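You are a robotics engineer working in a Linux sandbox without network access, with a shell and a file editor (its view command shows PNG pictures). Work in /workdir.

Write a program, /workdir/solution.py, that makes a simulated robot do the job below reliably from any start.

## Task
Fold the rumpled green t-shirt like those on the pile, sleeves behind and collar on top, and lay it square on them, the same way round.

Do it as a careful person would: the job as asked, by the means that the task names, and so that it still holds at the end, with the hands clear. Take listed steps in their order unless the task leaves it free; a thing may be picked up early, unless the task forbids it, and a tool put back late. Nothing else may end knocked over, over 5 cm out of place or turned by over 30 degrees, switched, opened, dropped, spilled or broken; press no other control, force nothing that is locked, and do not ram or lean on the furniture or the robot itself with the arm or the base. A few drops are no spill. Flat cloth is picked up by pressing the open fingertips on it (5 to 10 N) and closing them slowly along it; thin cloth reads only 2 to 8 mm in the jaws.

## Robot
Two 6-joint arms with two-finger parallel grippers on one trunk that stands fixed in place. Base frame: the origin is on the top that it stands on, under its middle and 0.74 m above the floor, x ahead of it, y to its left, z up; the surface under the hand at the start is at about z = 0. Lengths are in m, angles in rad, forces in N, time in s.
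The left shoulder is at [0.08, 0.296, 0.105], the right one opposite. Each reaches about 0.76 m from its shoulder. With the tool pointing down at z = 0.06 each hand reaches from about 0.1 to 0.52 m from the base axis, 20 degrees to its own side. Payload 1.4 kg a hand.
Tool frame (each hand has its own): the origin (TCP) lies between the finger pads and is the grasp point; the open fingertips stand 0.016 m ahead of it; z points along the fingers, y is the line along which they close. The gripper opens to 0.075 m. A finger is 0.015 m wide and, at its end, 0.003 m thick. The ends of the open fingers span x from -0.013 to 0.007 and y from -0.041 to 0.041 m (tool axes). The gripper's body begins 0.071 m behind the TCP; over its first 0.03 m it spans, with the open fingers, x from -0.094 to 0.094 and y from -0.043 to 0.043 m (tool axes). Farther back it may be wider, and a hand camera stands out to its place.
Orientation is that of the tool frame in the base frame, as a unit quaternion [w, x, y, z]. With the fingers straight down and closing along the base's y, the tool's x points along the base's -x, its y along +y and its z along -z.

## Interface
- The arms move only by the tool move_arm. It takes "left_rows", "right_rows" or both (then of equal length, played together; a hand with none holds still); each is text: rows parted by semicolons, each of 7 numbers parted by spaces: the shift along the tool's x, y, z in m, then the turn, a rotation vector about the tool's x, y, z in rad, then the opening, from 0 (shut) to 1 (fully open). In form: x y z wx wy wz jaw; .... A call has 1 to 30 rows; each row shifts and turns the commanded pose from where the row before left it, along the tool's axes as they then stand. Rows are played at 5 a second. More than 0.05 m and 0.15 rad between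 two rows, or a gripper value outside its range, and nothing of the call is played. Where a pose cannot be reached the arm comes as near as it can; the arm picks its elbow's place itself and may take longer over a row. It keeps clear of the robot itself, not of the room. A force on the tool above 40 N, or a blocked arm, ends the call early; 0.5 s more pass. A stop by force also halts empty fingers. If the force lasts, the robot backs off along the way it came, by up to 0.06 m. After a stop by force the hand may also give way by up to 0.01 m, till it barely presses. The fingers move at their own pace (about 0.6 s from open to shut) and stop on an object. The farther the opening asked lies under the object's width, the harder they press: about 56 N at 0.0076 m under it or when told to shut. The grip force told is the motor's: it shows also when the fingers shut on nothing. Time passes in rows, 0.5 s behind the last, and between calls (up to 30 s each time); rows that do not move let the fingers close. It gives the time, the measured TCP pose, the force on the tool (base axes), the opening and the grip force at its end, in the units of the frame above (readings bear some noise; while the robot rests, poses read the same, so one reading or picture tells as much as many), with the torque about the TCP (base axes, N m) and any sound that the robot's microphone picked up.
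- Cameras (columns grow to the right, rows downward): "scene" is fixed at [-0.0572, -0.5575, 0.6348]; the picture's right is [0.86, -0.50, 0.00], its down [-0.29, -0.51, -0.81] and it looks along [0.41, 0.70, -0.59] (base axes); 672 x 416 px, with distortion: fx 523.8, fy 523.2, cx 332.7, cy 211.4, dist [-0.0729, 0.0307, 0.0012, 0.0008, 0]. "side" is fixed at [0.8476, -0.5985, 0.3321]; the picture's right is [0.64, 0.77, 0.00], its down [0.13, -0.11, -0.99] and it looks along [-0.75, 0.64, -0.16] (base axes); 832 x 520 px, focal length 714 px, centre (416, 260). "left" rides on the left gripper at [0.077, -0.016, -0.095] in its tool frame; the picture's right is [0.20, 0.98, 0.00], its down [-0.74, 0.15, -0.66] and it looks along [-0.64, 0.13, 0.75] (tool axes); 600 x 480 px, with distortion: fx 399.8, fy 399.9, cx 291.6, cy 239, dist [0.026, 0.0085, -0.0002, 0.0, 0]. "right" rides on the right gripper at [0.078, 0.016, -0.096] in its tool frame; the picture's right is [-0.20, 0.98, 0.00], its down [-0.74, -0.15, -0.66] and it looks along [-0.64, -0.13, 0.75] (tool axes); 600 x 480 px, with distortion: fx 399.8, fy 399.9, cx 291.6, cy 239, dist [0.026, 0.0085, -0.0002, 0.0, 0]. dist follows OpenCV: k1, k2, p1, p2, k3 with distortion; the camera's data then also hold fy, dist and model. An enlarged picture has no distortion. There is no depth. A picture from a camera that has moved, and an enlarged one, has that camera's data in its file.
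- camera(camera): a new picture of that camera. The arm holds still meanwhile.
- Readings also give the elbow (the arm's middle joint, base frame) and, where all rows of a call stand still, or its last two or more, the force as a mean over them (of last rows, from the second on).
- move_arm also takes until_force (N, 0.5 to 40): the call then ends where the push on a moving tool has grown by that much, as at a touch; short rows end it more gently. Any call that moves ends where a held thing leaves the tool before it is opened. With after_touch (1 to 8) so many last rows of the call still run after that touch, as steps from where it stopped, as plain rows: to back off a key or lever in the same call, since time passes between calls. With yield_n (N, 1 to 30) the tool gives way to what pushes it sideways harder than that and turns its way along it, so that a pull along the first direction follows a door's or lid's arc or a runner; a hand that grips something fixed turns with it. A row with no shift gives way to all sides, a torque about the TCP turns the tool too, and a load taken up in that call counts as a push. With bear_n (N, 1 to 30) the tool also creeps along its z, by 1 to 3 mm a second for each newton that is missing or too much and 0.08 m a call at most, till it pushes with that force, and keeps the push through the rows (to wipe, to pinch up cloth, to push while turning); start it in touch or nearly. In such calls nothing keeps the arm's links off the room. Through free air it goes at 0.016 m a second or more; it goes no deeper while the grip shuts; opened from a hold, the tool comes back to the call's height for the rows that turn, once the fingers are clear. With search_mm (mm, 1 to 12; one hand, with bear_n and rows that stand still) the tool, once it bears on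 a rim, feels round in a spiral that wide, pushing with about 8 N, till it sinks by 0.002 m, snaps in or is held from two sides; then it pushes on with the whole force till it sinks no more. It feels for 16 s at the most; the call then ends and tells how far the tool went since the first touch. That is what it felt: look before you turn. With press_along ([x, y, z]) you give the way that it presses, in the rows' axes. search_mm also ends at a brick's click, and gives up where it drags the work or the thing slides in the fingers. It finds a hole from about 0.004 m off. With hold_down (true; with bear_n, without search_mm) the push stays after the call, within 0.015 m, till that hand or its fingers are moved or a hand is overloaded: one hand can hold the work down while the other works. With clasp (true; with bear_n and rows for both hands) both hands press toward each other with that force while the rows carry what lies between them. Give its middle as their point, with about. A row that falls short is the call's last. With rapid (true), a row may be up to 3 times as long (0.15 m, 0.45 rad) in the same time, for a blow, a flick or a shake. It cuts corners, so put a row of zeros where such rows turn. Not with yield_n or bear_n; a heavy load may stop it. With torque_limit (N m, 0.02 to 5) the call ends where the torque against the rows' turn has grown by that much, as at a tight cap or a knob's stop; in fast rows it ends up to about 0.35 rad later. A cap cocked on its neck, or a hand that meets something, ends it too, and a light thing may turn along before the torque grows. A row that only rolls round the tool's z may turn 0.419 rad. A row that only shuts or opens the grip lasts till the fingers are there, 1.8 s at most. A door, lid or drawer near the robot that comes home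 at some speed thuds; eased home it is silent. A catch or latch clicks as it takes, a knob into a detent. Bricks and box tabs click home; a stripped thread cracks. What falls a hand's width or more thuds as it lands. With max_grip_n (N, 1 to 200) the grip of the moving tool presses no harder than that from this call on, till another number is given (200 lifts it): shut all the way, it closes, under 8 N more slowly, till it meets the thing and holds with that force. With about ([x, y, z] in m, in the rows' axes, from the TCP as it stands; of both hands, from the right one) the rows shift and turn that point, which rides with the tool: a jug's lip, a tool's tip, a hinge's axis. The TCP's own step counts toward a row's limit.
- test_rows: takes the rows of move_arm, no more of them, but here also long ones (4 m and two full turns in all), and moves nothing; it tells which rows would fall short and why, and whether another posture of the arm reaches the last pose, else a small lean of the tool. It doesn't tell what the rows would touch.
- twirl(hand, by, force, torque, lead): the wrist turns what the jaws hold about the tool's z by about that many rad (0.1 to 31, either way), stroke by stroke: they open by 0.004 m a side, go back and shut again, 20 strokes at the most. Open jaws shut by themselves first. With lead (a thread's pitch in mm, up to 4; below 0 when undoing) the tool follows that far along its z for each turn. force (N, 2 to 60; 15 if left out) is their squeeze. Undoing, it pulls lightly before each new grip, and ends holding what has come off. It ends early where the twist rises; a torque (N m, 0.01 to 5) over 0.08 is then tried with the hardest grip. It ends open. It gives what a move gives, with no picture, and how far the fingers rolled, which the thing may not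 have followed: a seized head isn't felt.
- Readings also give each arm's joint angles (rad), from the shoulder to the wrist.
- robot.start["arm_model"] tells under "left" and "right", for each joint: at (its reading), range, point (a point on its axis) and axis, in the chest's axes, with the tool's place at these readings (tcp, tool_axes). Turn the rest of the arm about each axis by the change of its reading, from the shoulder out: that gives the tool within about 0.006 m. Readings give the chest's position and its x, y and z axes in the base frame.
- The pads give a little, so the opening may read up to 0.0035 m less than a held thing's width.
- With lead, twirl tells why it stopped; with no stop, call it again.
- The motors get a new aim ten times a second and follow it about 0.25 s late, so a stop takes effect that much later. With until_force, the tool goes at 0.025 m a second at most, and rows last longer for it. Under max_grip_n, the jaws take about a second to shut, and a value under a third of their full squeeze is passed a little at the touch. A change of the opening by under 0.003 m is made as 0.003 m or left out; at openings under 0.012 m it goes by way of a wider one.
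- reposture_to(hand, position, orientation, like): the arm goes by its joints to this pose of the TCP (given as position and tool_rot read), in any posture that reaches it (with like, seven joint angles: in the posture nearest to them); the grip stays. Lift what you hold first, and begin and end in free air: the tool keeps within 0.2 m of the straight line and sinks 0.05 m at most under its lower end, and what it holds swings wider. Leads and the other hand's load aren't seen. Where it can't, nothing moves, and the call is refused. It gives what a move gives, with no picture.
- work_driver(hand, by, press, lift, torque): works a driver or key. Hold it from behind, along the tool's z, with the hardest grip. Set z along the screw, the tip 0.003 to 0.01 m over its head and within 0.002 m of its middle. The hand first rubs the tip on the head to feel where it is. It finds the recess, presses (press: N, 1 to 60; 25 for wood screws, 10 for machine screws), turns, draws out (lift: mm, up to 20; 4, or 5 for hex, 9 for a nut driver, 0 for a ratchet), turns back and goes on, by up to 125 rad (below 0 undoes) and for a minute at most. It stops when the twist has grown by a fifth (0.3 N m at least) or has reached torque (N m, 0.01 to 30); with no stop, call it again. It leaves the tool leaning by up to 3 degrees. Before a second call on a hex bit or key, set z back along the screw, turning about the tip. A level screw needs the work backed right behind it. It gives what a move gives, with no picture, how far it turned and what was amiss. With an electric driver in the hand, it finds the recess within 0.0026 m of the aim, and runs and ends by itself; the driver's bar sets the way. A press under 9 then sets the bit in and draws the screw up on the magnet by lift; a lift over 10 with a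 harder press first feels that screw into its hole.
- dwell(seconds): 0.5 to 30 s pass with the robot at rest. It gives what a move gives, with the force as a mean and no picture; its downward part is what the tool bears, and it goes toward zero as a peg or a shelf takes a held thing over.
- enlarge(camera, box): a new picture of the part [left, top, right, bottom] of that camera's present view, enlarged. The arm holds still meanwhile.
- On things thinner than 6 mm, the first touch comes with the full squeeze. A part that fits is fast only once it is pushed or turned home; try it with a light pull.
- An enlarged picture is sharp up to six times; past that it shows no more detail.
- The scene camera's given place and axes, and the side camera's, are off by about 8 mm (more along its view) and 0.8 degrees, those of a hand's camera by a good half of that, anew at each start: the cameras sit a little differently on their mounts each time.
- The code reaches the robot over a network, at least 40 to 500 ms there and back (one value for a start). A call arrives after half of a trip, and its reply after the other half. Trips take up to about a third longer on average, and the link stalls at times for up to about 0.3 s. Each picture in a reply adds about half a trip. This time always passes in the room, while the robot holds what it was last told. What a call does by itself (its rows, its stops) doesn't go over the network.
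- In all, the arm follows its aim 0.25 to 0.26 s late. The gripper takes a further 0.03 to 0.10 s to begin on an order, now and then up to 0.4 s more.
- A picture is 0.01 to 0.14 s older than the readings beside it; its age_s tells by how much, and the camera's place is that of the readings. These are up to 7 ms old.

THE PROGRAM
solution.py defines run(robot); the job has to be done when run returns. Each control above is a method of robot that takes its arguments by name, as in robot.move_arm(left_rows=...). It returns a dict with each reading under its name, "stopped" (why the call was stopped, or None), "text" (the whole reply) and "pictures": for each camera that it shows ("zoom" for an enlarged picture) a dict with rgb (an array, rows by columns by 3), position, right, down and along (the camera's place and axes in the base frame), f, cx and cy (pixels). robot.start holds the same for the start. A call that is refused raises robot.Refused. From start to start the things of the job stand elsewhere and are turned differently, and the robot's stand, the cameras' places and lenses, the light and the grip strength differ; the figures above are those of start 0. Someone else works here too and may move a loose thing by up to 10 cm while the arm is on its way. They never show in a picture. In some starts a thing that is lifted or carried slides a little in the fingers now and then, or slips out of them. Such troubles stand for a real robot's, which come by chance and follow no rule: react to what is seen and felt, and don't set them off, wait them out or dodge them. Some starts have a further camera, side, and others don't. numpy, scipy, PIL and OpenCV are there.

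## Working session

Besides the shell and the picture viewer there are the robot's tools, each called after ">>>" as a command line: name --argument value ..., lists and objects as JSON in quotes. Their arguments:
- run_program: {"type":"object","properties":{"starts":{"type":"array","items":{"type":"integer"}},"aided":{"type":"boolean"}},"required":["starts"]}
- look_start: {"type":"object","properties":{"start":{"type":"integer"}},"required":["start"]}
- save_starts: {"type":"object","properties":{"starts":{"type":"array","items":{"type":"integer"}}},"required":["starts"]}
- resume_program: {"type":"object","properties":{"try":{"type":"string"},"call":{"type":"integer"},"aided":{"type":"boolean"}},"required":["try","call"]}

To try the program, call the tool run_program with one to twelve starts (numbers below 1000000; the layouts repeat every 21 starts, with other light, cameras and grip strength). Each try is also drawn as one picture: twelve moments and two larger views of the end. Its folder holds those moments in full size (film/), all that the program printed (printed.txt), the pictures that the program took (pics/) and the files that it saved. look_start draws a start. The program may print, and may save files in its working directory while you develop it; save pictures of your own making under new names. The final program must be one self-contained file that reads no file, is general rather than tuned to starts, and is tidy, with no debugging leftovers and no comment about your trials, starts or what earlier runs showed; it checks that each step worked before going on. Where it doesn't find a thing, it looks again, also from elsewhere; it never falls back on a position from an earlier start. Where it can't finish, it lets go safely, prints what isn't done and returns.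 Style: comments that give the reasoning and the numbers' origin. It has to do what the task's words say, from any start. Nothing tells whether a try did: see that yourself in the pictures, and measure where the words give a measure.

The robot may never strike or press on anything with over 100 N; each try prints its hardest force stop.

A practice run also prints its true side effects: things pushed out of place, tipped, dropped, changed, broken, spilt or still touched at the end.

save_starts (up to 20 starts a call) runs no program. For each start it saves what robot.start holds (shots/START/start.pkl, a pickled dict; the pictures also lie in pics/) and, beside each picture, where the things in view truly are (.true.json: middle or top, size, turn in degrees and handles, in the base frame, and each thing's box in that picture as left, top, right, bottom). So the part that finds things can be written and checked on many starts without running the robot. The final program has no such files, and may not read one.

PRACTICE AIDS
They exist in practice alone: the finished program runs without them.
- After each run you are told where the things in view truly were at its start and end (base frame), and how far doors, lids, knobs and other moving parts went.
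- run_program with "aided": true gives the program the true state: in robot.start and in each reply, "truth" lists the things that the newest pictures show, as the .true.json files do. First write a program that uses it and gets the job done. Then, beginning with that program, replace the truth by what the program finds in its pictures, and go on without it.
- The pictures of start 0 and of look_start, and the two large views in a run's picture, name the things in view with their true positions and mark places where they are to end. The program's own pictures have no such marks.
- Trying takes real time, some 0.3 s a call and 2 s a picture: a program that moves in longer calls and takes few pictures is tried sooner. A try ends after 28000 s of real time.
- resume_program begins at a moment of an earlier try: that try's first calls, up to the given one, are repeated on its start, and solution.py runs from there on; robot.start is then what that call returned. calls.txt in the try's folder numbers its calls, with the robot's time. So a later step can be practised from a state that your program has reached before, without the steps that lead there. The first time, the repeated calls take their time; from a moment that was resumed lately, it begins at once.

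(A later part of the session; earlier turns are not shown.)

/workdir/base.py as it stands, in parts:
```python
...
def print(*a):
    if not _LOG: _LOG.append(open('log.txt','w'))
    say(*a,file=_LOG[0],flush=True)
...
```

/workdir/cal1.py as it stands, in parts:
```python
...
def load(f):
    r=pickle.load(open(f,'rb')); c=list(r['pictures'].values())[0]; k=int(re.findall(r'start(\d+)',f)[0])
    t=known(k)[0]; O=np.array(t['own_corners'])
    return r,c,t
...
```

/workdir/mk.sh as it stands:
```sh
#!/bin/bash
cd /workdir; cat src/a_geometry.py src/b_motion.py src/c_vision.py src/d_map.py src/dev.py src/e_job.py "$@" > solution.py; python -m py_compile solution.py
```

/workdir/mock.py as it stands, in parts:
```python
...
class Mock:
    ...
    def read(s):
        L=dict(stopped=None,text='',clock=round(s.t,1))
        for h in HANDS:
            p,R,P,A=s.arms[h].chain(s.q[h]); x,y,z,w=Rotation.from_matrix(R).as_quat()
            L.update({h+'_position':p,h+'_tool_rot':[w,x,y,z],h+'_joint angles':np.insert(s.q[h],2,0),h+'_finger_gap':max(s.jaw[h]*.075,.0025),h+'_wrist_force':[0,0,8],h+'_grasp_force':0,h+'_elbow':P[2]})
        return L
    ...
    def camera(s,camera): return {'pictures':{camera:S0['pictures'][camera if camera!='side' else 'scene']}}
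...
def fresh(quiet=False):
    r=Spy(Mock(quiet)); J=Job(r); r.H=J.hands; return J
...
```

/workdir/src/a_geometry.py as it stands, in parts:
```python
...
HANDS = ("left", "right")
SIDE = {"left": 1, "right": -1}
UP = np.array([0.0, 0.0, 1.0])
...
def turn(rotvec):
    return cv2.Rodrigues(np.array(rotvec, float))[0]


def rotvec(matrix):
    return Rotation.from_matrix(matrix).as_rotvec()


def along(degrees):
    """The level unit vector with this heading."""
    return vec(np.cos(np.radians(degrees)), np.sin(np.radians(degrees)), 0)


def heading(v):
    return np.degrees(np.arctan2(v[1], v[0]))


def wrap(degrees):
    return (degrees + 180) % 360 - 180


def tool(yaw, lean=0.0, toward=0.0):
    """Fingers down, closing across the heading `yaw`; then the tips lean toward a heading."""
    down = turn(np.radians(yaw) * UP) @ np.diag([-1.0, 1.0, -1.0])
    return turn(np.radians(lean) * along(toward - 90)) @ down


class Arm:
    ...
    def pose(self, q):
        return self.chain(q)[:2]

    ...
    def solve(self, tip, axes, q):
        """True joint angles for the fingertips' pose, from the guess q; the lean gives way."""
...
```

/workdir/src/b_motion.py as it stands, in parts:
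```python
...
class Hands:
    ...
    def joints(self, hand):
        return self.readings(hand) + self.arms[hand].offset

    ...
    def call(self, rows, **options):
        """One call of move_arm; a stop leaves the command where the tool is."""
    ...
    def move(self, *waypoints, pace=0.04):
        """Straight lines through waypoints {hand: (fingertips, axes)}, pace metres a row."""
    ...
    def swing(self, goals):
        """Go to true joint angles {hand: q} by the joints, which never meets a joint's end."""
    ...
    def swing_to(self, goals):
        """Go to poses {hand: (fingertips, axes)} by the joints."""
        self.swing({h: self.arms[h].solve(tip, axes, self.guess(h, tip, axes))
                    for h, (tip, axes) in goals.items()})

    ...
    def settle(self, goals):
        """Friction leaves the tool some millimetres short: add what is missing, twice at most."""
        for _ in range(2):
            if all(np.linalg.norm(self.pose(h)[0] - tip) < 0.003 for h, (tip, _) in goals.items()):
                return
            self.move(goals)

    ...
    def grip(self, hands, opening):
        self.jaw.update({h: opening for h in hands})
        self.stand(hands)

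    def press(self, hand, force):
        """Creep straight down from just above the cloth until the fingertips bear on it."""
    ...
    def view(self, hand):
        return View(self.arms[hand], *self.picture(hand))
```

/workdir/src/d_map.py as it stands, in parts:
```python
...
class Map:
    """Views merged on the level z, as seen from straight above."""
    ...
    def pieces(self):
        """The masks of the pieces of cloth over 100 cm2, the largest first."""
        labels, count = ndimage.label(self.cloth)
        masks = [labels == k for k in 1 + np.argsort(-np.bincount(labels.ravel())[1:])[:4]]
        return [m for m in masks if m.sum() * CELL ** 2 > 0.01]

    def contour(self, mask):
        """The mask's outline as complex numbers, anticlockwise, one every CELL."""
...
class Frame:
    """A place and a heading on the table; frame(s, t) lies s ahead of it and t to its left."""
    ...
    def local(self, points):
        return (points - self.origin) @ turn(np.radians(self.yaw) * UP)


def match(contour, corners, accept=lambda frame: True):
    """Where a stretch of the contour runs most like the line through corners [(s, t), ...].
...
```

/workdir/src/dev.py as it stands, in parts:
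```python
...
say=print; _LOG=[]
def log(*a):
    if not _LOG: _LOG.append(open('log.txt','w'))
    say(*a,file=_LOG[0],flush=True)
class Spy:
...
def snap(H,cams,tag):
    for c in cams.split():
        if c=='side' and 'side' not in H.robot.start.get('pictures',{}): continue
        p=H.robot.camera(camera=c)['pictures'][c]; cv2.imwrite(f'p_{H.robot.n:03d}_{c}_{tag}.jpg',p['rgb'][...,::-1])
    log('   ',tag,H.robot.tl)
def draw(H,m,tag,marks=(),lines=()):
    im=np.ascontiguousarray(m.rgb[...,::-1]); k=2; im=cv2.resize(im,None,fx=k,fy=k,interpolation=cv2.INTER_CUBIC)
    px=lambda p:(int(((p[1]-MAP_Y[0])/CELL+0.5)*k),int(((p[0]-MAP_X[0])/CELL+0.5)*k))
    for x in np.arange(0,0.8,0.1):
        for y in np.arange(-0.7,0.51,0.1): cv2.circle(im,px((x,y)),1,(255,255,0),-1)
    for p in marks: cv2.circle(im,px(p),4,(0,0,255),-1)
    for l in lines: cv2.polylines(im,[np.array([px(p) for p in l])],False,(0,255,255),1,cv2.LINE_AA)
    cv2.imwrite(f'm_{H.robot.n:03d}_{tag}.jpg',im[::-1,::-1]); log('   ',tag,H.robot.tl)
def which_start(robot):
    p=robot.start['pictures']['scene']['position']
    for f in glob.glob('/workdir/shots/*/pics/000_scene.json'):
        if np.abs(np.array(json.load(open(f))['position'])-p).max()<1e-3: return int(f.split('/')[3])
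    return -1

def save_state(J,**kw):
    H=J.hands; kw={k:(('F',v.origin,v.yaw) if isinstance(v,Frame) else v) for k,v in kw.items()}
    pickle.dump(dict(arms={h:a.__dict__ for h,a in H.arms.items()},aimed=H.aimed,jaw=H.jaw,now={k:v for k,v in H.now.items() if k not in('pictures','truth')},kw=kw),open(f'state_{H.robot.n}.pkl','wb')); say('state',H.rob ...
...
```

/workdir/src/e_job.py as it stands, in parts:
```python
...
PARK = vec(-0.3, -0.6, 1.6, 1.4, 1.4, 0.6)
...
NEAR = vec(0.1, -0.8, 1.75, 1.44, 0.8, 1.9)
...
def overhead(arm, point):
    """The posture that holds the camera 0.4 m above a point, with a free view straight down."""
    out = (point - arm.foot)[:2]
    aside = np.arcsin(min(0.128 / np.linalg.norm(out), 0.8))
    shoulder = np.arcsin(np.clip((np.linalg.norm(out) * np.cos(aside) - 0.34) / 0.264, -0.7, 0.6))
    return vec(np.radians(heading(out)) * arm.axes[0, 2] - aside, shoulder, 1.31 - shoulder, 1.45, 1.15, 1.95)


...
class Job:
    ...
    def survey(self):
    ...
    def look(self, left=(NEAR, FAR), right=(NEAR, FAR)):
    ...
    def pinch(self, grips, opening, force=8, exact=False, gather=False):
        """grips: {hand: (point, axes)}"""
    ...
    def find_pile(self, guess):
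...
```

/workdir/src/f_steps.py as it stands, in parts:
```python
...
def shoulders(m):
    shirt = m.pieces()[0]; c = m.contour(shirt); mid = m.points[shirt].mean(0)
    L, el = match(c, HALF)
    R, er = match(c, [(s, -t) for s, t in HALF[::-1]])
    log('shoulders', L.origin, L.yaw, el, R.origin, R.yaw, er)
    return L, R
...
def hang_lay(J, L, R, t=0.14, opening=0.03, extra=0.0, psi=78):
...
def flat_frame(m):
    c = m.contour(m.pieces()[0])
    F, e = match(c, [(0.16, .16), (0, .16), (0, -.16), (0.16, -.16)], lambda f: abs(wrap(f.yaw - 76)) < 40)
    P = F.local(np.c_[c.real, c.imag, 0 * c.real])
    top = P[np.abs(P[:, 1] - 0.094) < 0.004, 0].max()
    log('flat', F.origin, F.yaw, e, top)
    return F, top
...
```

View /workdir/v/a.png

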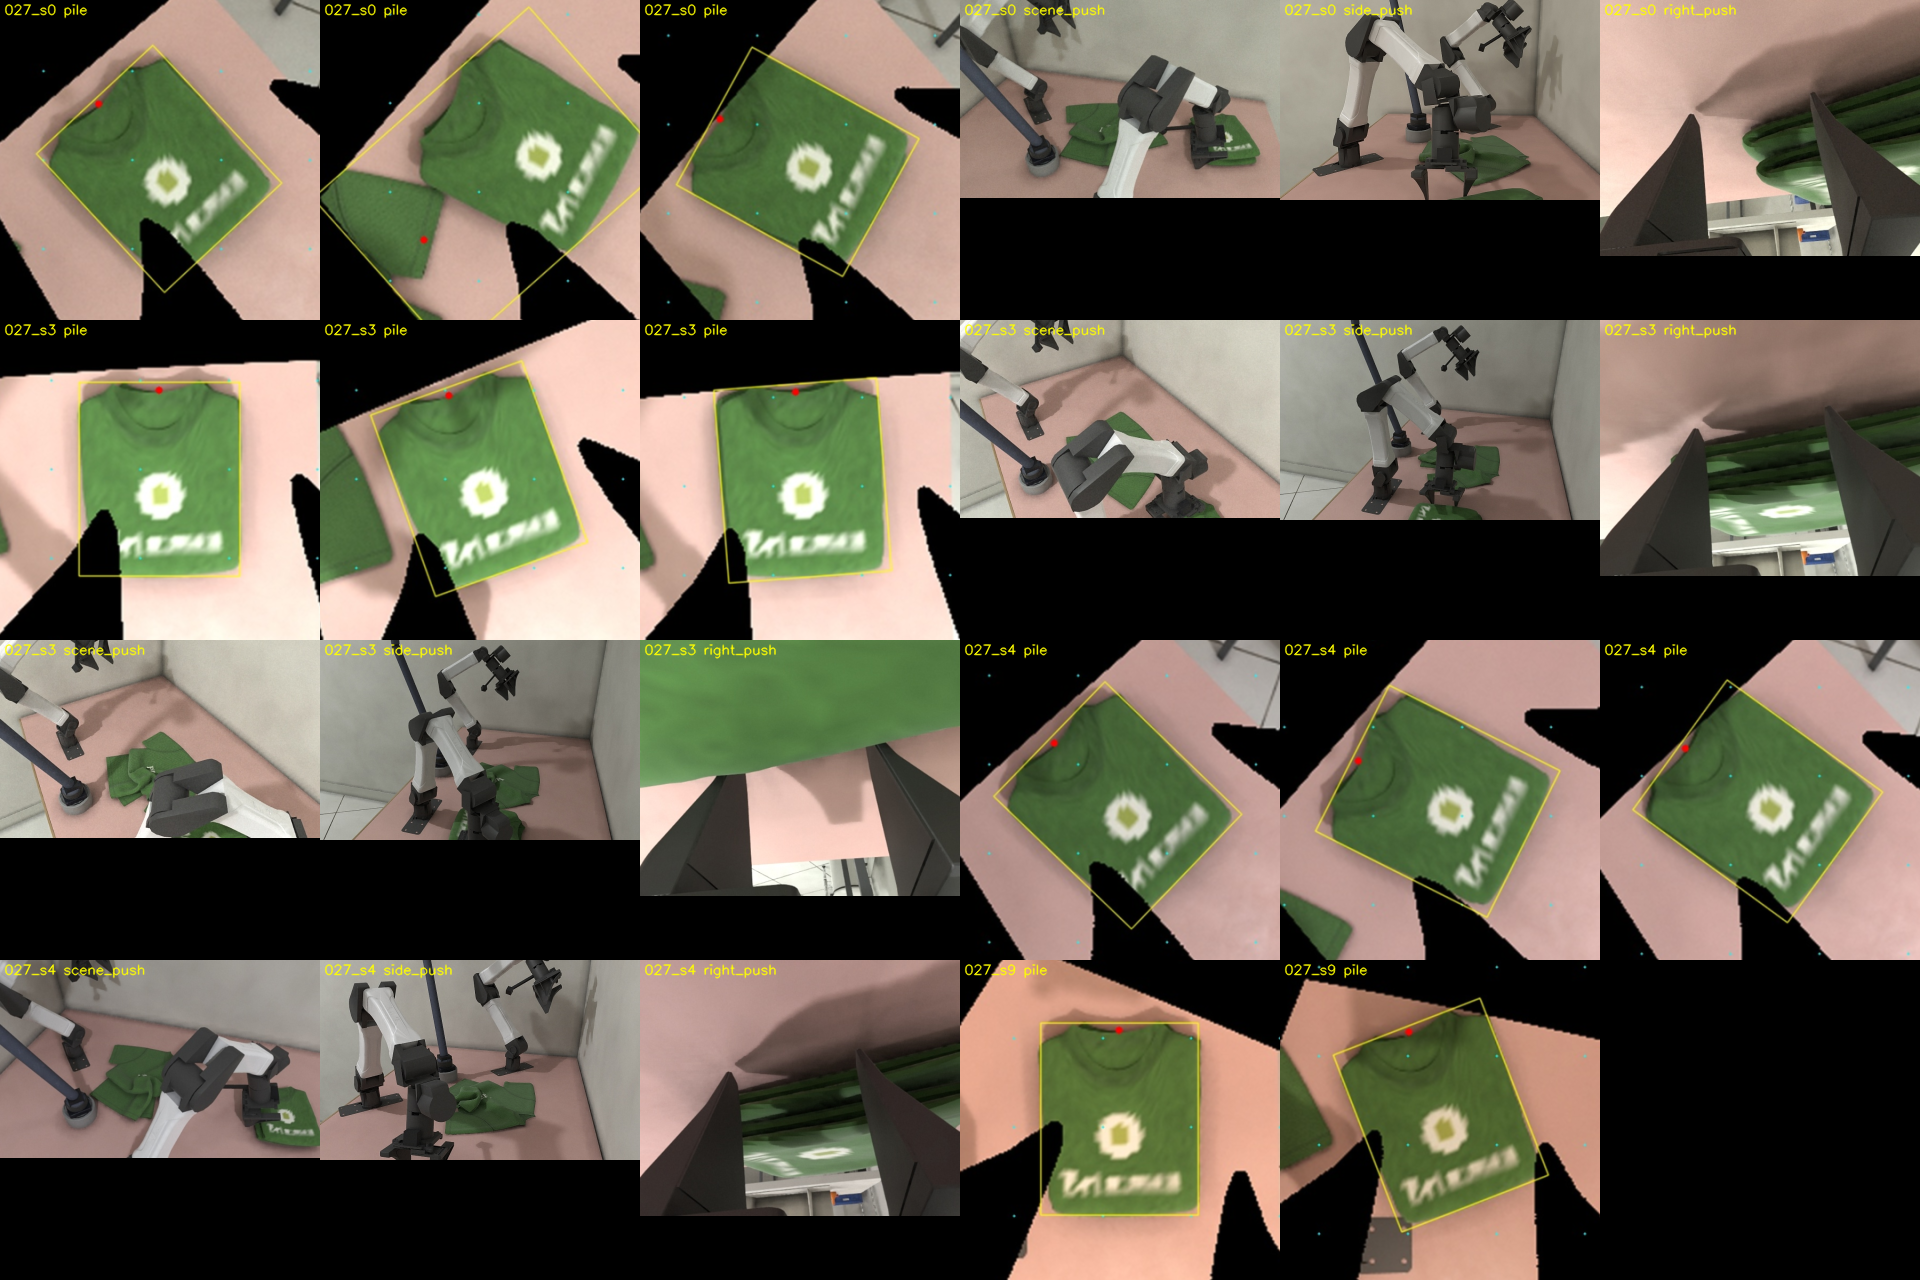

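```bash
cd /workdir && cat > src/h_pile.py <<'E'

WORK = Frame((0.415, -0.195), 48)
PILE_TOP = 0.042
def piece_at(m, point):
    return min(m.pieces(), key=lambda p: np.linalg.norm((m.points[p].mean(0) - point)[:2]))
def edge_points(m, piece):
    c = m.contour(piece); return np.c_[c.real, c.imag, 0 * c.real]
def lift_off(H, hands=HANDS, by=0.035):
    H.move({h: (H.pose(h)[0] + by * UP, H.pose(h)[1]) for h in hands})
def halve(J, F, s=0.208, t=0.132, w=0.03, S=Frame((0.315, 0.055), 78)):
    H = J.hands
    lean = {'left': 0, 'right': 24}
    grips = {h: (F(s, SIDE[h] * t), tool(F.yaw - 90, lean[h], F.yaw - 90)) for h in HANDS}
    H.swing_to({h: (p + 0.10 * UP, ax) for h, (p, ax) in grips.items()})
    g = J.pinch(grips, w, exact=True)
    def W(s, z, pit):
        return {'left': (S(s, t + 0.003, z), tool(S.yaw - 90, pit * 0.8, S.yaw - 20)), 'right': (S(s, -t - 0.003, z), tool(S.yaw - 90, pit, S.yaw - 20))}
    lift_off(H)
    H.move(W(0.06, 0.15, 20), W(0.17, 0.235, 25), W(0.17, 0.21, 25), pace=0.03)
    H.move(W(0.12, 0.14, 25), W(0.012, 0.014, 35), pace=0.022)
    H.grip(HANDS, 0.25)
    back = {h: (H.pose(h)[0] - 0.035 * H.pose(h)[1][:, 2], H.pose(h)[1]) for h in HANDS}
    H.move(back, {h: (p + 0.09 * UP, tool(S.yaw - 90)) for h, (p, _) in back.items()}, pace=0.025)
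    return g
def halved_frame(m, guess=Frame((0.315, 0.055), 78)):
    """the middle of the fold, toward the collar; the length at the pinch line"""
    piece = piece_at(m, guess(0.1)); c = m.contour(piece); P = edge_points(m, piece)
    F, e = match(c, [(0.03, .158), (0, .158), (0, -.158), (0.03, -.158)], lambda f: abs(wrap(f.yaw - guess.yaw)) < 30 and np.linalg.norm(f.origin - guess.origin) < 0.08)
    Q = F.local(P); low = Q[(Q[:, 0] < 0.03) & (np.abs(Q[:, 1]) < 0.13)]
    k, b = np.polyfit(low[:, 1], low[:, 0], 1); F = Frame(F(b), F.yaw - np.degrees(k)); Q = F.local(P)
    side = Q[(Q[:, 0] > 0.015) & (Q[:, 0] < 0.035), 1]; a, b = np.median(side[side > 0]), np.median(side[side < 0])
    F = Frame(F(0, (a + b) / 2), F.yaw); Q = F.local(P)
    top = [Q[np.abs(Q[:, 1] - t) < 0.004, 0].max().round(3) for t in (0.099, 0.052, 0, -0.052, -0.099)]
    say('halved', F.origin.round(3), round(F.yaw), round(e, 4), 'w', round(a - b, 3), top)
    return F, top[0]
def slide(J, P, goal, z=PILE_TOP, force=8):
    H = J.hands; h = 'right'; foot = H.arms[h].foot; spin = wrap(goal.yaw - P.yaw)
    yaw = (heading(P.origin - foot) + heading(goal.origin - foot) - spin) / 2
    T = lambda z: {h: (P(0, 0, z), tool(yaw, 18, yaw))}
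    H.jaw[h] = 1.0
    H.swing_to(T(z + 0.09)); H.move(T(z + 0.02)); H.settle(T(z + 0.02)); H.press(h, force)
    p0, R0 = H.pose(h); arm = H.arms[h]
    grab = P.local(p0); over = 1 + 0.02 / max(np.linalg.norm(goal.origin - P.origin), 0.05)
    n = 3 + int(np.linalg.norm(goal.origin - P.origin) / 0.014); q = H.joints(h); last = arm.pose(q - arm.offset); rows = []; R = H.aimed[h]
    for f in np.linspace(0, over, n + 1)[1:]:
        G = Frame(P.origin + f * (goal.origin - P.origin), P.yaw + min(f, 1) * spin)
        q = arm.solve(G(*grab), turn(np.radians(min(f, 1) * spin) * UP) @ R0, q); new = arm.pose(q - arm.offset)
        step = rotvec(last[1].T @ new[1]); rows.append([*((new[0] - last[0]) @ R), *step, 1.0]); R = R @ turn(step); last = new
    down = [float(x) for x in -UP @ H.aimed[h]]; H.aimed[h] = R
    H.call({h: rows}, bear_n=force, press_along=down)
    log('slid', (H.pose(h)[0] - goal(*grab)).round(3))
    back = (P.origin - goal.origin); back *= 0.012 / np.linalg.norm(back)
    H.move({h: (H.pose(h)[0] + 0.09 * UP + back, H.pose(h)[1])})
def wrap_sides(J, F, top, P, w=0.06, tp=0.099, zrev=0.185, mid=(-0.02, 0.16), te=0.078, lean=45, force=8):
    H = J.hands
    at = {'left': top - 0.024, 'right': 0.024}; yaw = {'left': -180, 'right': 0}
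    grips = {h: (F(at[h], tp, 0.003), tool(F.yaw + yaw[h], 20, F.yaw + yaw[h])) for h in HANDS}
    H.swing_to({h: (p + 0.10 * UP + SIDE[h] * 0.02 * along(F.yaw), ax) for h, (p, ax) in grips.items()})
    g = J.pinch(grips, w, force, exact=True)
    s = {h: F.local(H.pose(h)[0])[0] - (top + 0.012) / 2 + SIDE[h] * 0.002 for h in HANDS}
    def W(G, t, z, pit):
        return {h: (G(s[h], t, PILE_TOP + z), turn(np.radians(pit) * along(G.yaw + 180)) @ tool(G.yaw + yaw[h], 14, G.yaw + yaw[h])) for h in HANDS}
    lift_off(H)
    G = Frame((0.35, 0.08), (F.yaw + P.yaw) / 2 + 5); zt = 0.335
    t0 = -0.094 + (zt - zrev)
    H.move(W(G, 0.03, 0.12, 20), W(G, 0, zt + 0.01, 50), W(P, t0 + 0.02, zt + 0.025, 55), W(P, t0, zt + 0.02, 55), pace=0.03)
    snap(H, 'scene side', 'over')
    H.move(W(P, t0, zt, 52), W(P, -0.094, zrev, 35), pace=0.02)
    snap(H, 'scene', 'rev')
    H.move(W(P, *mid, 30), W(P, 0.04, 0.08, 35), W(P, te, 0.022, lean), pace=0.018)
    snap(H, 'left right', 'laid')
    H.grip(HANDS, 0.3)
    back = {h: (H.pose(h)[0] - 0.045 * H.pose(h)[1][:, 2], H.pose(h)[1]) for h in HANDS}
    H.move(back, {h: (p + 0.09 * UP + SIDE[h] * 0.03 * along(P.yaw), ax) for h, (p, ax) in back.items()}, pace=0.025)
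    return g
def inspect(J, P, tag='end', z=0.052):
    H = J.hands; H.jaw['right'] = 1.0; vs = []
    out = along(heading(P.origin - H.arms['right'].foot))
    for d in (0.06 * out + 0.04 * np.cross(UP, out), 0.01 * out - 0.03 * np.cross(UP, out)):
        H.swing({'right': overhead(H.arms['right'], P.origin + d), 'left': PARK}); vs.append(H.view('right'))
    if vs[0]:
        cv2.imwrite(f'p_{H.robot.n:03d}_raw{tag}.jpg', vs[0].rgb[..., ::-1])
        draw(H, Map(vs, z), tag, [], [[P(a * .1145, b * .0945) for a, b in ((1, 1), (1, -1), (-1, -1), (-1, 1), (1, 1))]])
def piles(robot):
    L = robot.camera(camera='scene'); T = L['truth']; T = T['things'] if isinstance(T, dict) else T
    return [(t['centre'], t['yaw']) for t in T if t['name'].startswith('folded')]
E
cat > src/x22.py <<'E'
def run(robot):
    robot = Spy(robot); J = Job(robot); H = robot.H = J.hands; k = which_start(robot)
    V = json.load(open('/workdir/variants.json')); v = {**V.get('all', {}), **V.get(str(k), {})}; say(v)
    try:
        views = J.survey(); m = Map(views)
        L, R = shoulders(m)
        guess = m.points[m.pieces()[1]].mean(0)
        H.swing({'right': PARK})
        g = hang_lay(J, L, R, extra=0.003)
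        m = Map(J.look()); F, top = flat_frame(m); draw(H, m, 'flat')
        say(g, robot.tl[-22:]); save_state(J, F=F, top=top, guess=guess)
        g = halve(J, F); say(g, robot.tl[-22:])
        home, _, _ = J.find_pile(guess)
        slide(J, home, WORK)
        P, _, _ = J.find_pile(WORK.origin); say('pile', P.origin.round(3), round(P.yaw), piles(robot))
        m = Map(J.look(right=(NEAR,)), 0.006); F, top = halved_frame(m); draw(H, m, 'half', [F(top - .024, .099), F(.024, .099)], [[F(0), F(.25)]])
        save_state(J, F=F, top=top, P=P, home=home)
        g = wrap_sides(J, F, top, P, **v); say(g)
        inspect(J, P); snap(H, 'scene side', 'end'); say(robot.tl)
        H.swing({'right': PARK})
        slide(J, P, home, 0.07); inspect(J, home, 'homeend')
    except Exception as e: say('TROUBLE', repr(e)); snap(H, 'scene', 'trouble')
E
cat > t22.py <<'E'
exec(open('/workdir/mock.py').read())
J=fresh(); H=J.hands; H.swing({h:PARK for h in HANDS}); H.view=lambda h:None
J.look(); print('halve'); halve(J,Frame((0.278,-0.161),78))
for c,a in (((.506,-.296),46),((.541,-.331),46),((.298,-.417),1),((.198,-.517),1)):
    print('slide',c); inspect(J,Frame(c,a)); slide(J,Frame(c,a),WORK); inspect(J,WORK)
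J.look(right=(NEAR,)); print('wrap'); J.hands.robot.r.worst={}; wrap_sides(J,Frame((0.315,0.055),78),0.212,WORK); inspect(J,WORK); print(J.hands.robot.r.worst)
E
./mk.sh src/f_steps.py src/h_pile.py src/x22.py && python t22.py
```

```text
1 {'l': [243, 302, 309], 'r': [243, -301, 309]} ['w45 -0.045 lw2']
halve
6 {'l': [192, 70, 116], 'r': [443, 15, 114]} ['arms -0.004 body/cam']
7 {'l': [192, 70, 32], 'r': [444, 16, 31]} ['arms -0.001 body/cam']
8 {'l': [192, 70, 20]} ['arms -0.001 body/cam']
9 {'l': [192, 70, 20]} ['arms -0.001 body/cam']
10 {'r': [444, 16, 19]} ['arms 0.001 body/cam']
11 {'r': [444, 16, 19]} ['arms 0.001 body/cam']
12 {'l': [192, 70, 20], 'r': [444, 16, 19]} ['arms 0.001 body/cam']
13 {'l': [192, 70, 55], 'r': [444, 16, 54]} ['arms 0.000 body/cam']
14 {'l': [210, 247, 223], 'r': [474, 182, 217]} ['arms 0.000 body/cam', 's0 0.020 lelbow']
15 {'l': [181, 88, 28], 'r': [445, 31, 27]} ['arms 0.029 body/cam']
17 {'l': [176, 82, 151], 'r': [433, 17, 147]} ['arms 0.019 body/cam', 'mast 0.017 lcam']
slide (0.506, -0.296)
18 {'l': [243, 302, 309], 'r': [556, -277, 255]} ['w0 0.006 rbody']
slide (0.541, -0.331)
28 {'l': [243, 302, 309], 'r': [564, -309, 249]} ['w0 -0.002 rbody']
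29 {'l': [243, 302, 309], 'r': [535, -380, 264]} ['w0 0.009 rbody']
30 {'r': [535, -331, 147]} ['w0 0.004 rbody']
31 {'r': [536, -331, 77]} ['w0 -0.011 rw2']
32 {'r': [536, -331, 19]} ['w0 -0.011 rw2']
33 {'r': [536, -331, 19]} ['w0 -0.011 rw2']
34 {'r': [397, -181, 19]} ['w0 -0.002 rw2']
slide (0.298, -0.417)
slide (0.198, -0.517)
54 {'r': [421, -179, 19]} ['self -0.002 r']
wrap
61 {'l': [263, 284, 118], 'r': [218, 74, 118]} ['w45 0.010 lcam', 's0 0.022 lcam']
71 {'l': [404, -75, 75], 'r': [286, -205, 75]} ['self 0.013 r']
72 {'l': [404, -75, 75], 'r': [286, -205, 75]} ['self 0.013 r']
73 {'l': [408, -23, 196], 'r': [236, -215, 196]} ['self 0.012 r']
{'jump': (np.float64(-0.17407925881180253), 'l'), 'ik': (np.float64(-5.200883369893601e-05), 'r'), 'elbow': (np.float64(0.6169426476259631), 'r'), 'arms': (np.float64(0.03129719964601241), 'body/body'), 'w45': (np.float64(0.009691347907573554), 'lcam'), 's45': (np.float64(0.1123153666440394), 'lelbow'), 'w0': (np.float64(0.017913562648541624), 'lcam'), 's0': (np.float64(0.022312304078263366), 'lcam'), 'table': (np.float64(0.0319206362593414), 'lfinger'), 'mast': (np.float64(0.0809322881906365), 'rmotor'), 'self': (np.float64(0.012322415871732224), 'r')}
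```

```bash
cd /workdir && ls && wc -l src/*.py
```

```text
__pycache__
base.py
cal1.py
cal2.py
cal3.py
cal4.py
cal5.py
cal6.py
e1.py
e2.py
e3.py
e4.py
e5.py
e6.py
e7.py
e8.py
ends.py
kin.py
lib.py
maps.py
meas.py
mk.sh
mock.py
opt.py
ortho.py
pics
runs
sheet.py
shots
show.py
solution.py
src
start0
t1.py
t14.py
t15.py
t16.py
t17.py
t18.py
t19.py
t2.py
t20.py
t21.py
t22.py
v
variants.json
views.py
  124 src/a_geometry.py
  130 src/b_motion.py
  174 src/c_vision.py
   81 src/d_map.py
   70 src/dev.py
  111 src/e_job.py
   65 src/f_steps.py
  152 src/g_down.py
   86 src/h_pile.py
   46 src/x13.py
  108 src/x14.py
  132 src/x15.py
   31 src/x16.py
   45 src/x17.py
   48 src/x18.py
   37 src/x19.py
   24 src/x20.py
   30 src/x21.py
   22 src/x22.py
 1516 total
```

```bash
cd /workdir && cat src/a_geometry.py src/b_motion.py
```

```text
import re

import cv2
import numpy as np
from scipy import ndimage
from scipy.spatial import cKDTree
from scipy.spatial.transform import Rotation

HANDS = ("left", "right")
SIDE = {"left": 1, "right": -1}
UP = np.array([0.0, 0.0, 1.0])
TIP = 0.016        # the fingertips stand this far ahead of the TCP
FULL_GAP = 0.075   # the gripper's whole opening


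class Trouble(Exception):
    """A step did not work out."""


# ---------------------------------------------------------------- geometry

def vec(*numbers):
    return np.array(numbers, float)


def turn(rotvec):
    return cv2.Rodrigues(np.array(rotvec, float))[0]


def rotvec(matrix):
    return Rotation.from_matrix(matrix).as_rotvec()


def along(degrees):
    """The level unit vector with this heading."""
    return vec(np.cos(np.radians(degrees)), np.sin(np.radians(degrees)), 0)


def heading(v):
    return np.degrees(np.arctan2(v[1], v[0]))


def wrap(degrees):
    return (degrees + 180) % 360 - 180


def tool(yaw, lean=0.0, toward=0.0):
    """Fingers down, closing across the heading `yaw`; then the tips lean toward a heading."""
    down = turn(np.radians(yaw) * UP) @ np.diag([-1.0, 1.0, -1.0])
    return turn(np.radians(lean) * along(toward - 90)) @ down


class Arm:
    """One arm's kinematics, from the model that the robot gives."""

    MOVING = [0, 1, 3, 4, 5, 6]   # the third of the seven readings belongs to no joint

    def __init__(self, model, chest):
        self.rest = np.array(model["at"])[self.MOVING]
        self.points = np.array(model["point"])[self.MOVING] + chest
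        axes = np.array(model["axis"])[self.MOVING]
        self.axes = axes / np.linalg.norm(axes, axis=1, keepdims=True)
        self.tcp = np.array(model["tcp"]) + chest
        self.tool_axes = Rotation.from_matrix(np.array(model["tool_axes"]).T).as_matrix()
        # The margin keeps a trailing or sagging arm off its joints' ends.
        self.low, self.high = (np.array(model["range"])[self.MOVING] + [0.06, -0.06]).T
        # The elbow is straight at 0.24 rad; near there the arm stalls and misreads forces.
        self.low[2] = 0.62
        self.foot = self.points[0] * [1, 1, 0]
        self.offset = np.zeros(6)   # true joint angles less the readings
        self.mount = np.zeros(6)    # the camera's true turn and shift on its mount

    def chain(self, q):
        """The tool's place and axes, and each joint's place and axis."""
        rot, shift, points, axes = np.eye(3), np.zeros(3), [], []
        for point, axis, angle in zip(self.points, self.axes, q - self.rest):
            points.append(rot @ point + shift)
            axes.append(rot @ axis)
            step = turn(axis * angle)
            shift = rot @ (point - step @ point) + shift
            rot = rot @ step
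        return rot @ self.tcp + shift, rot @ self.tool_axes, np.array(points), np.array(axes)

    def pose(self, q):
        return self.chain(q)[:2]

    def within_reach(self, tip, axes):
        """The axes, leaned outward as far as a high or far place demands."""
        out = (tip - self.foot) * [1, 1, 0]
        reach = np.linalg.norm(out)
        lean = np.arctan2(axes[:, 2] @ out / reach, -axes[2, 2])
        # Seen from the side the arm is two links of 0.26 m from a shoulder at (0.02, 0.105),
        # and the fingertips hang 0.257 m under the wrist and 0.044 m nearer in.
        for need in np.arange(lean, np.pi / 2, 0.01):
            wrist = complex(reach - 0.02, tip[2] - 0.105) + complex(0.044, 0.257) * np.exp(1j * need)
            if abs(wrist) < 0.49 and np.angle(wrist) - np.arccos(abs(wrist) / 0.52) < need + 0.07:
                break
        return turn((need - lean) * np.cross(out / reach, UP)) @ axes

    def solve(self, tip, axes, q):
        """True joint angles for the fingertips' pose, from the guess q; the lean gives way."""
        axes = self.within_reach(tip, axes)
        place = tip - TIP * axes[:, 2]
        weight = 0.02   # m per rad: the place counts far more than the lean
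        low, high = self.low + self.offset, self.high + self.offset
        q = np.clip(q, low, high)
        for _ in range(40):
            p, rot, points, hinges = self.chain(q)
            error = np.r_[place - p, weight * rotvec(axes @ rot.T)]
            jacobian = np.r_[np.cross(hinges, p - points).T, weight * hinges.T]
            free = np.ones(6, bool)
            for _ in range(3):
                j = jacobian * free
                step = np.linalg.solve(j.T @ j + 2e-5 * np.eye(6), j.T @ error)
                stuck = ((q <= low) & (step < 0)) | ((q >= high) & (step > 0))
                if not stuck.any():
                    break
                free &= ~stuck
            size = np.abs(step).max()
            q = np.clip(q + step * 0.3 / max(size, 0.3), low, high)
            if size < 1e-3:
                break
        return q


# ---------------------------------------------------------------- moving

class Hands:
    """Moves the fingertips in true coordinates, through the robot's relative rows."""

    def __init__(self, robot):
        self.robot, self.now = robot, robot.start
        chest = np.array(self.now["chest position"])
        self.arms = {h: Arm(self.now["arm_model"][h], chest) for h in HANDS}
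        # Rows count along the commanded axes, so these are tracked; the commanded place is
        # taken from the reading at each call, which cancels the soft joints' sag.
        self.aimed = {h: self.read_pose(h)[1] for h in HANDS}
        self.jaw = {h: 1.0 for h in HANDS}

    def readings(self, hand):
        return np.array(self.now[hand + "_joint angles"])[Arm.MOVING]

    def joints(self, hand):
        return self.readings(hand) + self.arms[hand].offset

    def read_pose(self, hand):
        w, x, y, z = self.now[hand + "_tool_rot"]
        return np.array(self.now[hand + "_position"]), Rotation.from_quat([x, y, z, w]).as_matrix()

    def pose(self, hand):
        """The fingertips' true place and the tool's true axes."""
        place, axes = self.arms[hand].pose(self.joints(hand))
        return place + TIP * axes[:, 2], axes

    def gap(self, hand):
        return self.now[hand + "_finger_gap"]

    def call(self, rows, **options):
        """One call of move_arm; a stop leaves the command where the tool is."""
        self.now = self.robot.move_arm(**options, **{
            h + "_rows": ";".join(" ".join(f"{x:.5f}" for x in row) for row in rows[h])
            for h in rows})
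        short = [float(x) for x in re.findall(r"short by ([0-9.]+) m", self.now["text"])]
        if self.now["stopped"] or max(short, default=0) > 0.02:
            self.aimed.update({h: self.read_pose(h)[1] for h in rows})
            raise Trouble(self.now["stopped"] or "a pose was out of reach")

    def play(self, paths):
        """Play equally long lists of true joint angles, split into rows that are short enough."""
        last = {h: (self.read_pose(h)[0], self.aimed[h]) for h in paths}
        rows = {h: [] for h in paths}
        for step in zip(*paths.values()):
            goal = {h: self.arms[h].pose(q - self.arms[h].offset) for h, q in zip(paths, step)}
            shift = {h: goal[h][0] - last[h][0] for h in paths}
            swing = {h: rotvec(last[h][1].T @ goal[h][1]) for h in paths}
            parts = 1 + int(max(max(np.linalg.norm(shift[h]) / 0.049,
                                    np.linalg.norm(swing[h]) / 0.148) for h in paths))
            for h in paths:
                rows[h] += [[*(shift[h] @ last[h][1] @ turn(swing[h] * k / parts) / parts),
                             *(swing[h] / parts), self.jaw[h]] for k in range(parts)]
            last = goal
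        self.aimed.update({h: last[h][1] for h in paths})
        for first in range(0, len(next(iter(rows.values()))), 30):
            self.call({h: rows[h][first:first + 30] for h in rows})

    def move(self, *waypoints, pace=0.04):
        """Straight lines through waypoints {hand: (fingertips, axes)}, pace metres a row."""
        last = {h: self.pose(h) for h in waypoints[0]}
        paths = {h: [self.joints(h)] for h in last}
        for goal in waypoints:
            swing = {h: rotvec(last[h][1].T @ goal[h][1]) for h in last}
            steps = 1 + int(max(max(np.linalg.norm(goal[h][0] - last[h][0]) / pace,
                                    np.linalg.norm(swing[h]) / 0.13) for h in last))
            for share in np.arange(1, steps + 1) / steps:
                for h in last:
                    axes = last[h][1] @ turn(swing[h] * share)
                    tip = last[h][0] + (goal[h][0] - last[h][0]) * share
                    paths[h].append(self.arms[h].solve(tip, axes, paths[h][-1]))
            last = goal
        self.play({h: path[1:] for h, path in paths.items()})

    def swing(self, goals):
        """Go to true joint angles {hand: q} by the joints, which never meets a joint's end."""
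        steps = 1
        for h, q in goals.items():
            poses = [self.arms[h].pose(a) for a in np.linspace(self.joints(h), q, 9)]
            steps = max([steps] + [8 * max(np.linalg.norm(a[0] - b[0]) / 0.046,
                                           np.linalg.norm(rotvec(a[1].T @ b[1])) / 0.14)
                                   for a, b in zip(poses, poses[1:])])
        self.play({h: np.linspace(self.joints(h), q, int(steps) + 2)[1:] for h, q in goals.items()})

    def swing_to(self, goals):
        """Go to poses {hand: (fingertips, axes)} by the joints."""
        self.swing({h: self.arms[h].solve(tip, axes, self.guess(h, tip, axes))
                    for h, (tip, axes) in goals.items()})

    def guess(self, hand, tip, axes):
        """Of a few plain postures that face the place, the one whose tool is turned most alike."""
        arm = self.arms[hand]
        postures = [vec(0, 0, 1.6, 1.3, 1.57, roll) for roll in (-1.6, -0.8, 0, 0.8, 1.6)]
        for q in postures:
            q[0] = np.radians(heading(tip - arm.foot)) * arm.axes[0, 2]
        return min(postures, key=lambda q: np.linalg.norm(rotvec(arm.pose(q)[1].T @ axes)))

    def settle(self, goals):
        """Friction leaves the tool some millimetres short: add what is missing, twice at most."""
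        for _ in range(2):
            if all(np.linalg.norm(self.pose(h)[0] - tip) < 0.003 for h, (tip, _) in goals.items()):
                return
            self.move(goals)

    def stand(self, hands, rows=1, **options):
        self.call({h: [[0, 0, 0, 0, 0, 0, self.jaw[h]]] * rows for h in hands}, **options)

    def grip(self, hands, opening):
        self.jaw.update({h: opening for h in hands})
        self.stand(hands)

    def press(self, hand, force):
        """Creep straight down from just above the cloth until the fingertips bear on it."""
        down = [float(x) for x in -UP @ self.aimed[hand]]
        for _ in range(5):
            height = self.pose(hand)[0][2]
            self.stand([hand], 4, bear_n=force, press_along=down)
            if height - self.pose(hand)[0][2] < 0.002:
                return
        raise Trouble("the fingers did not come to rest on the cloth")

    def picture(self, hand):
        return self.readings(hand), self.robot.camera(camera=hand)["pictures"][hand]

    def view(self, hand):
        return View(self.arms[hand], *self.picture(hand))
```

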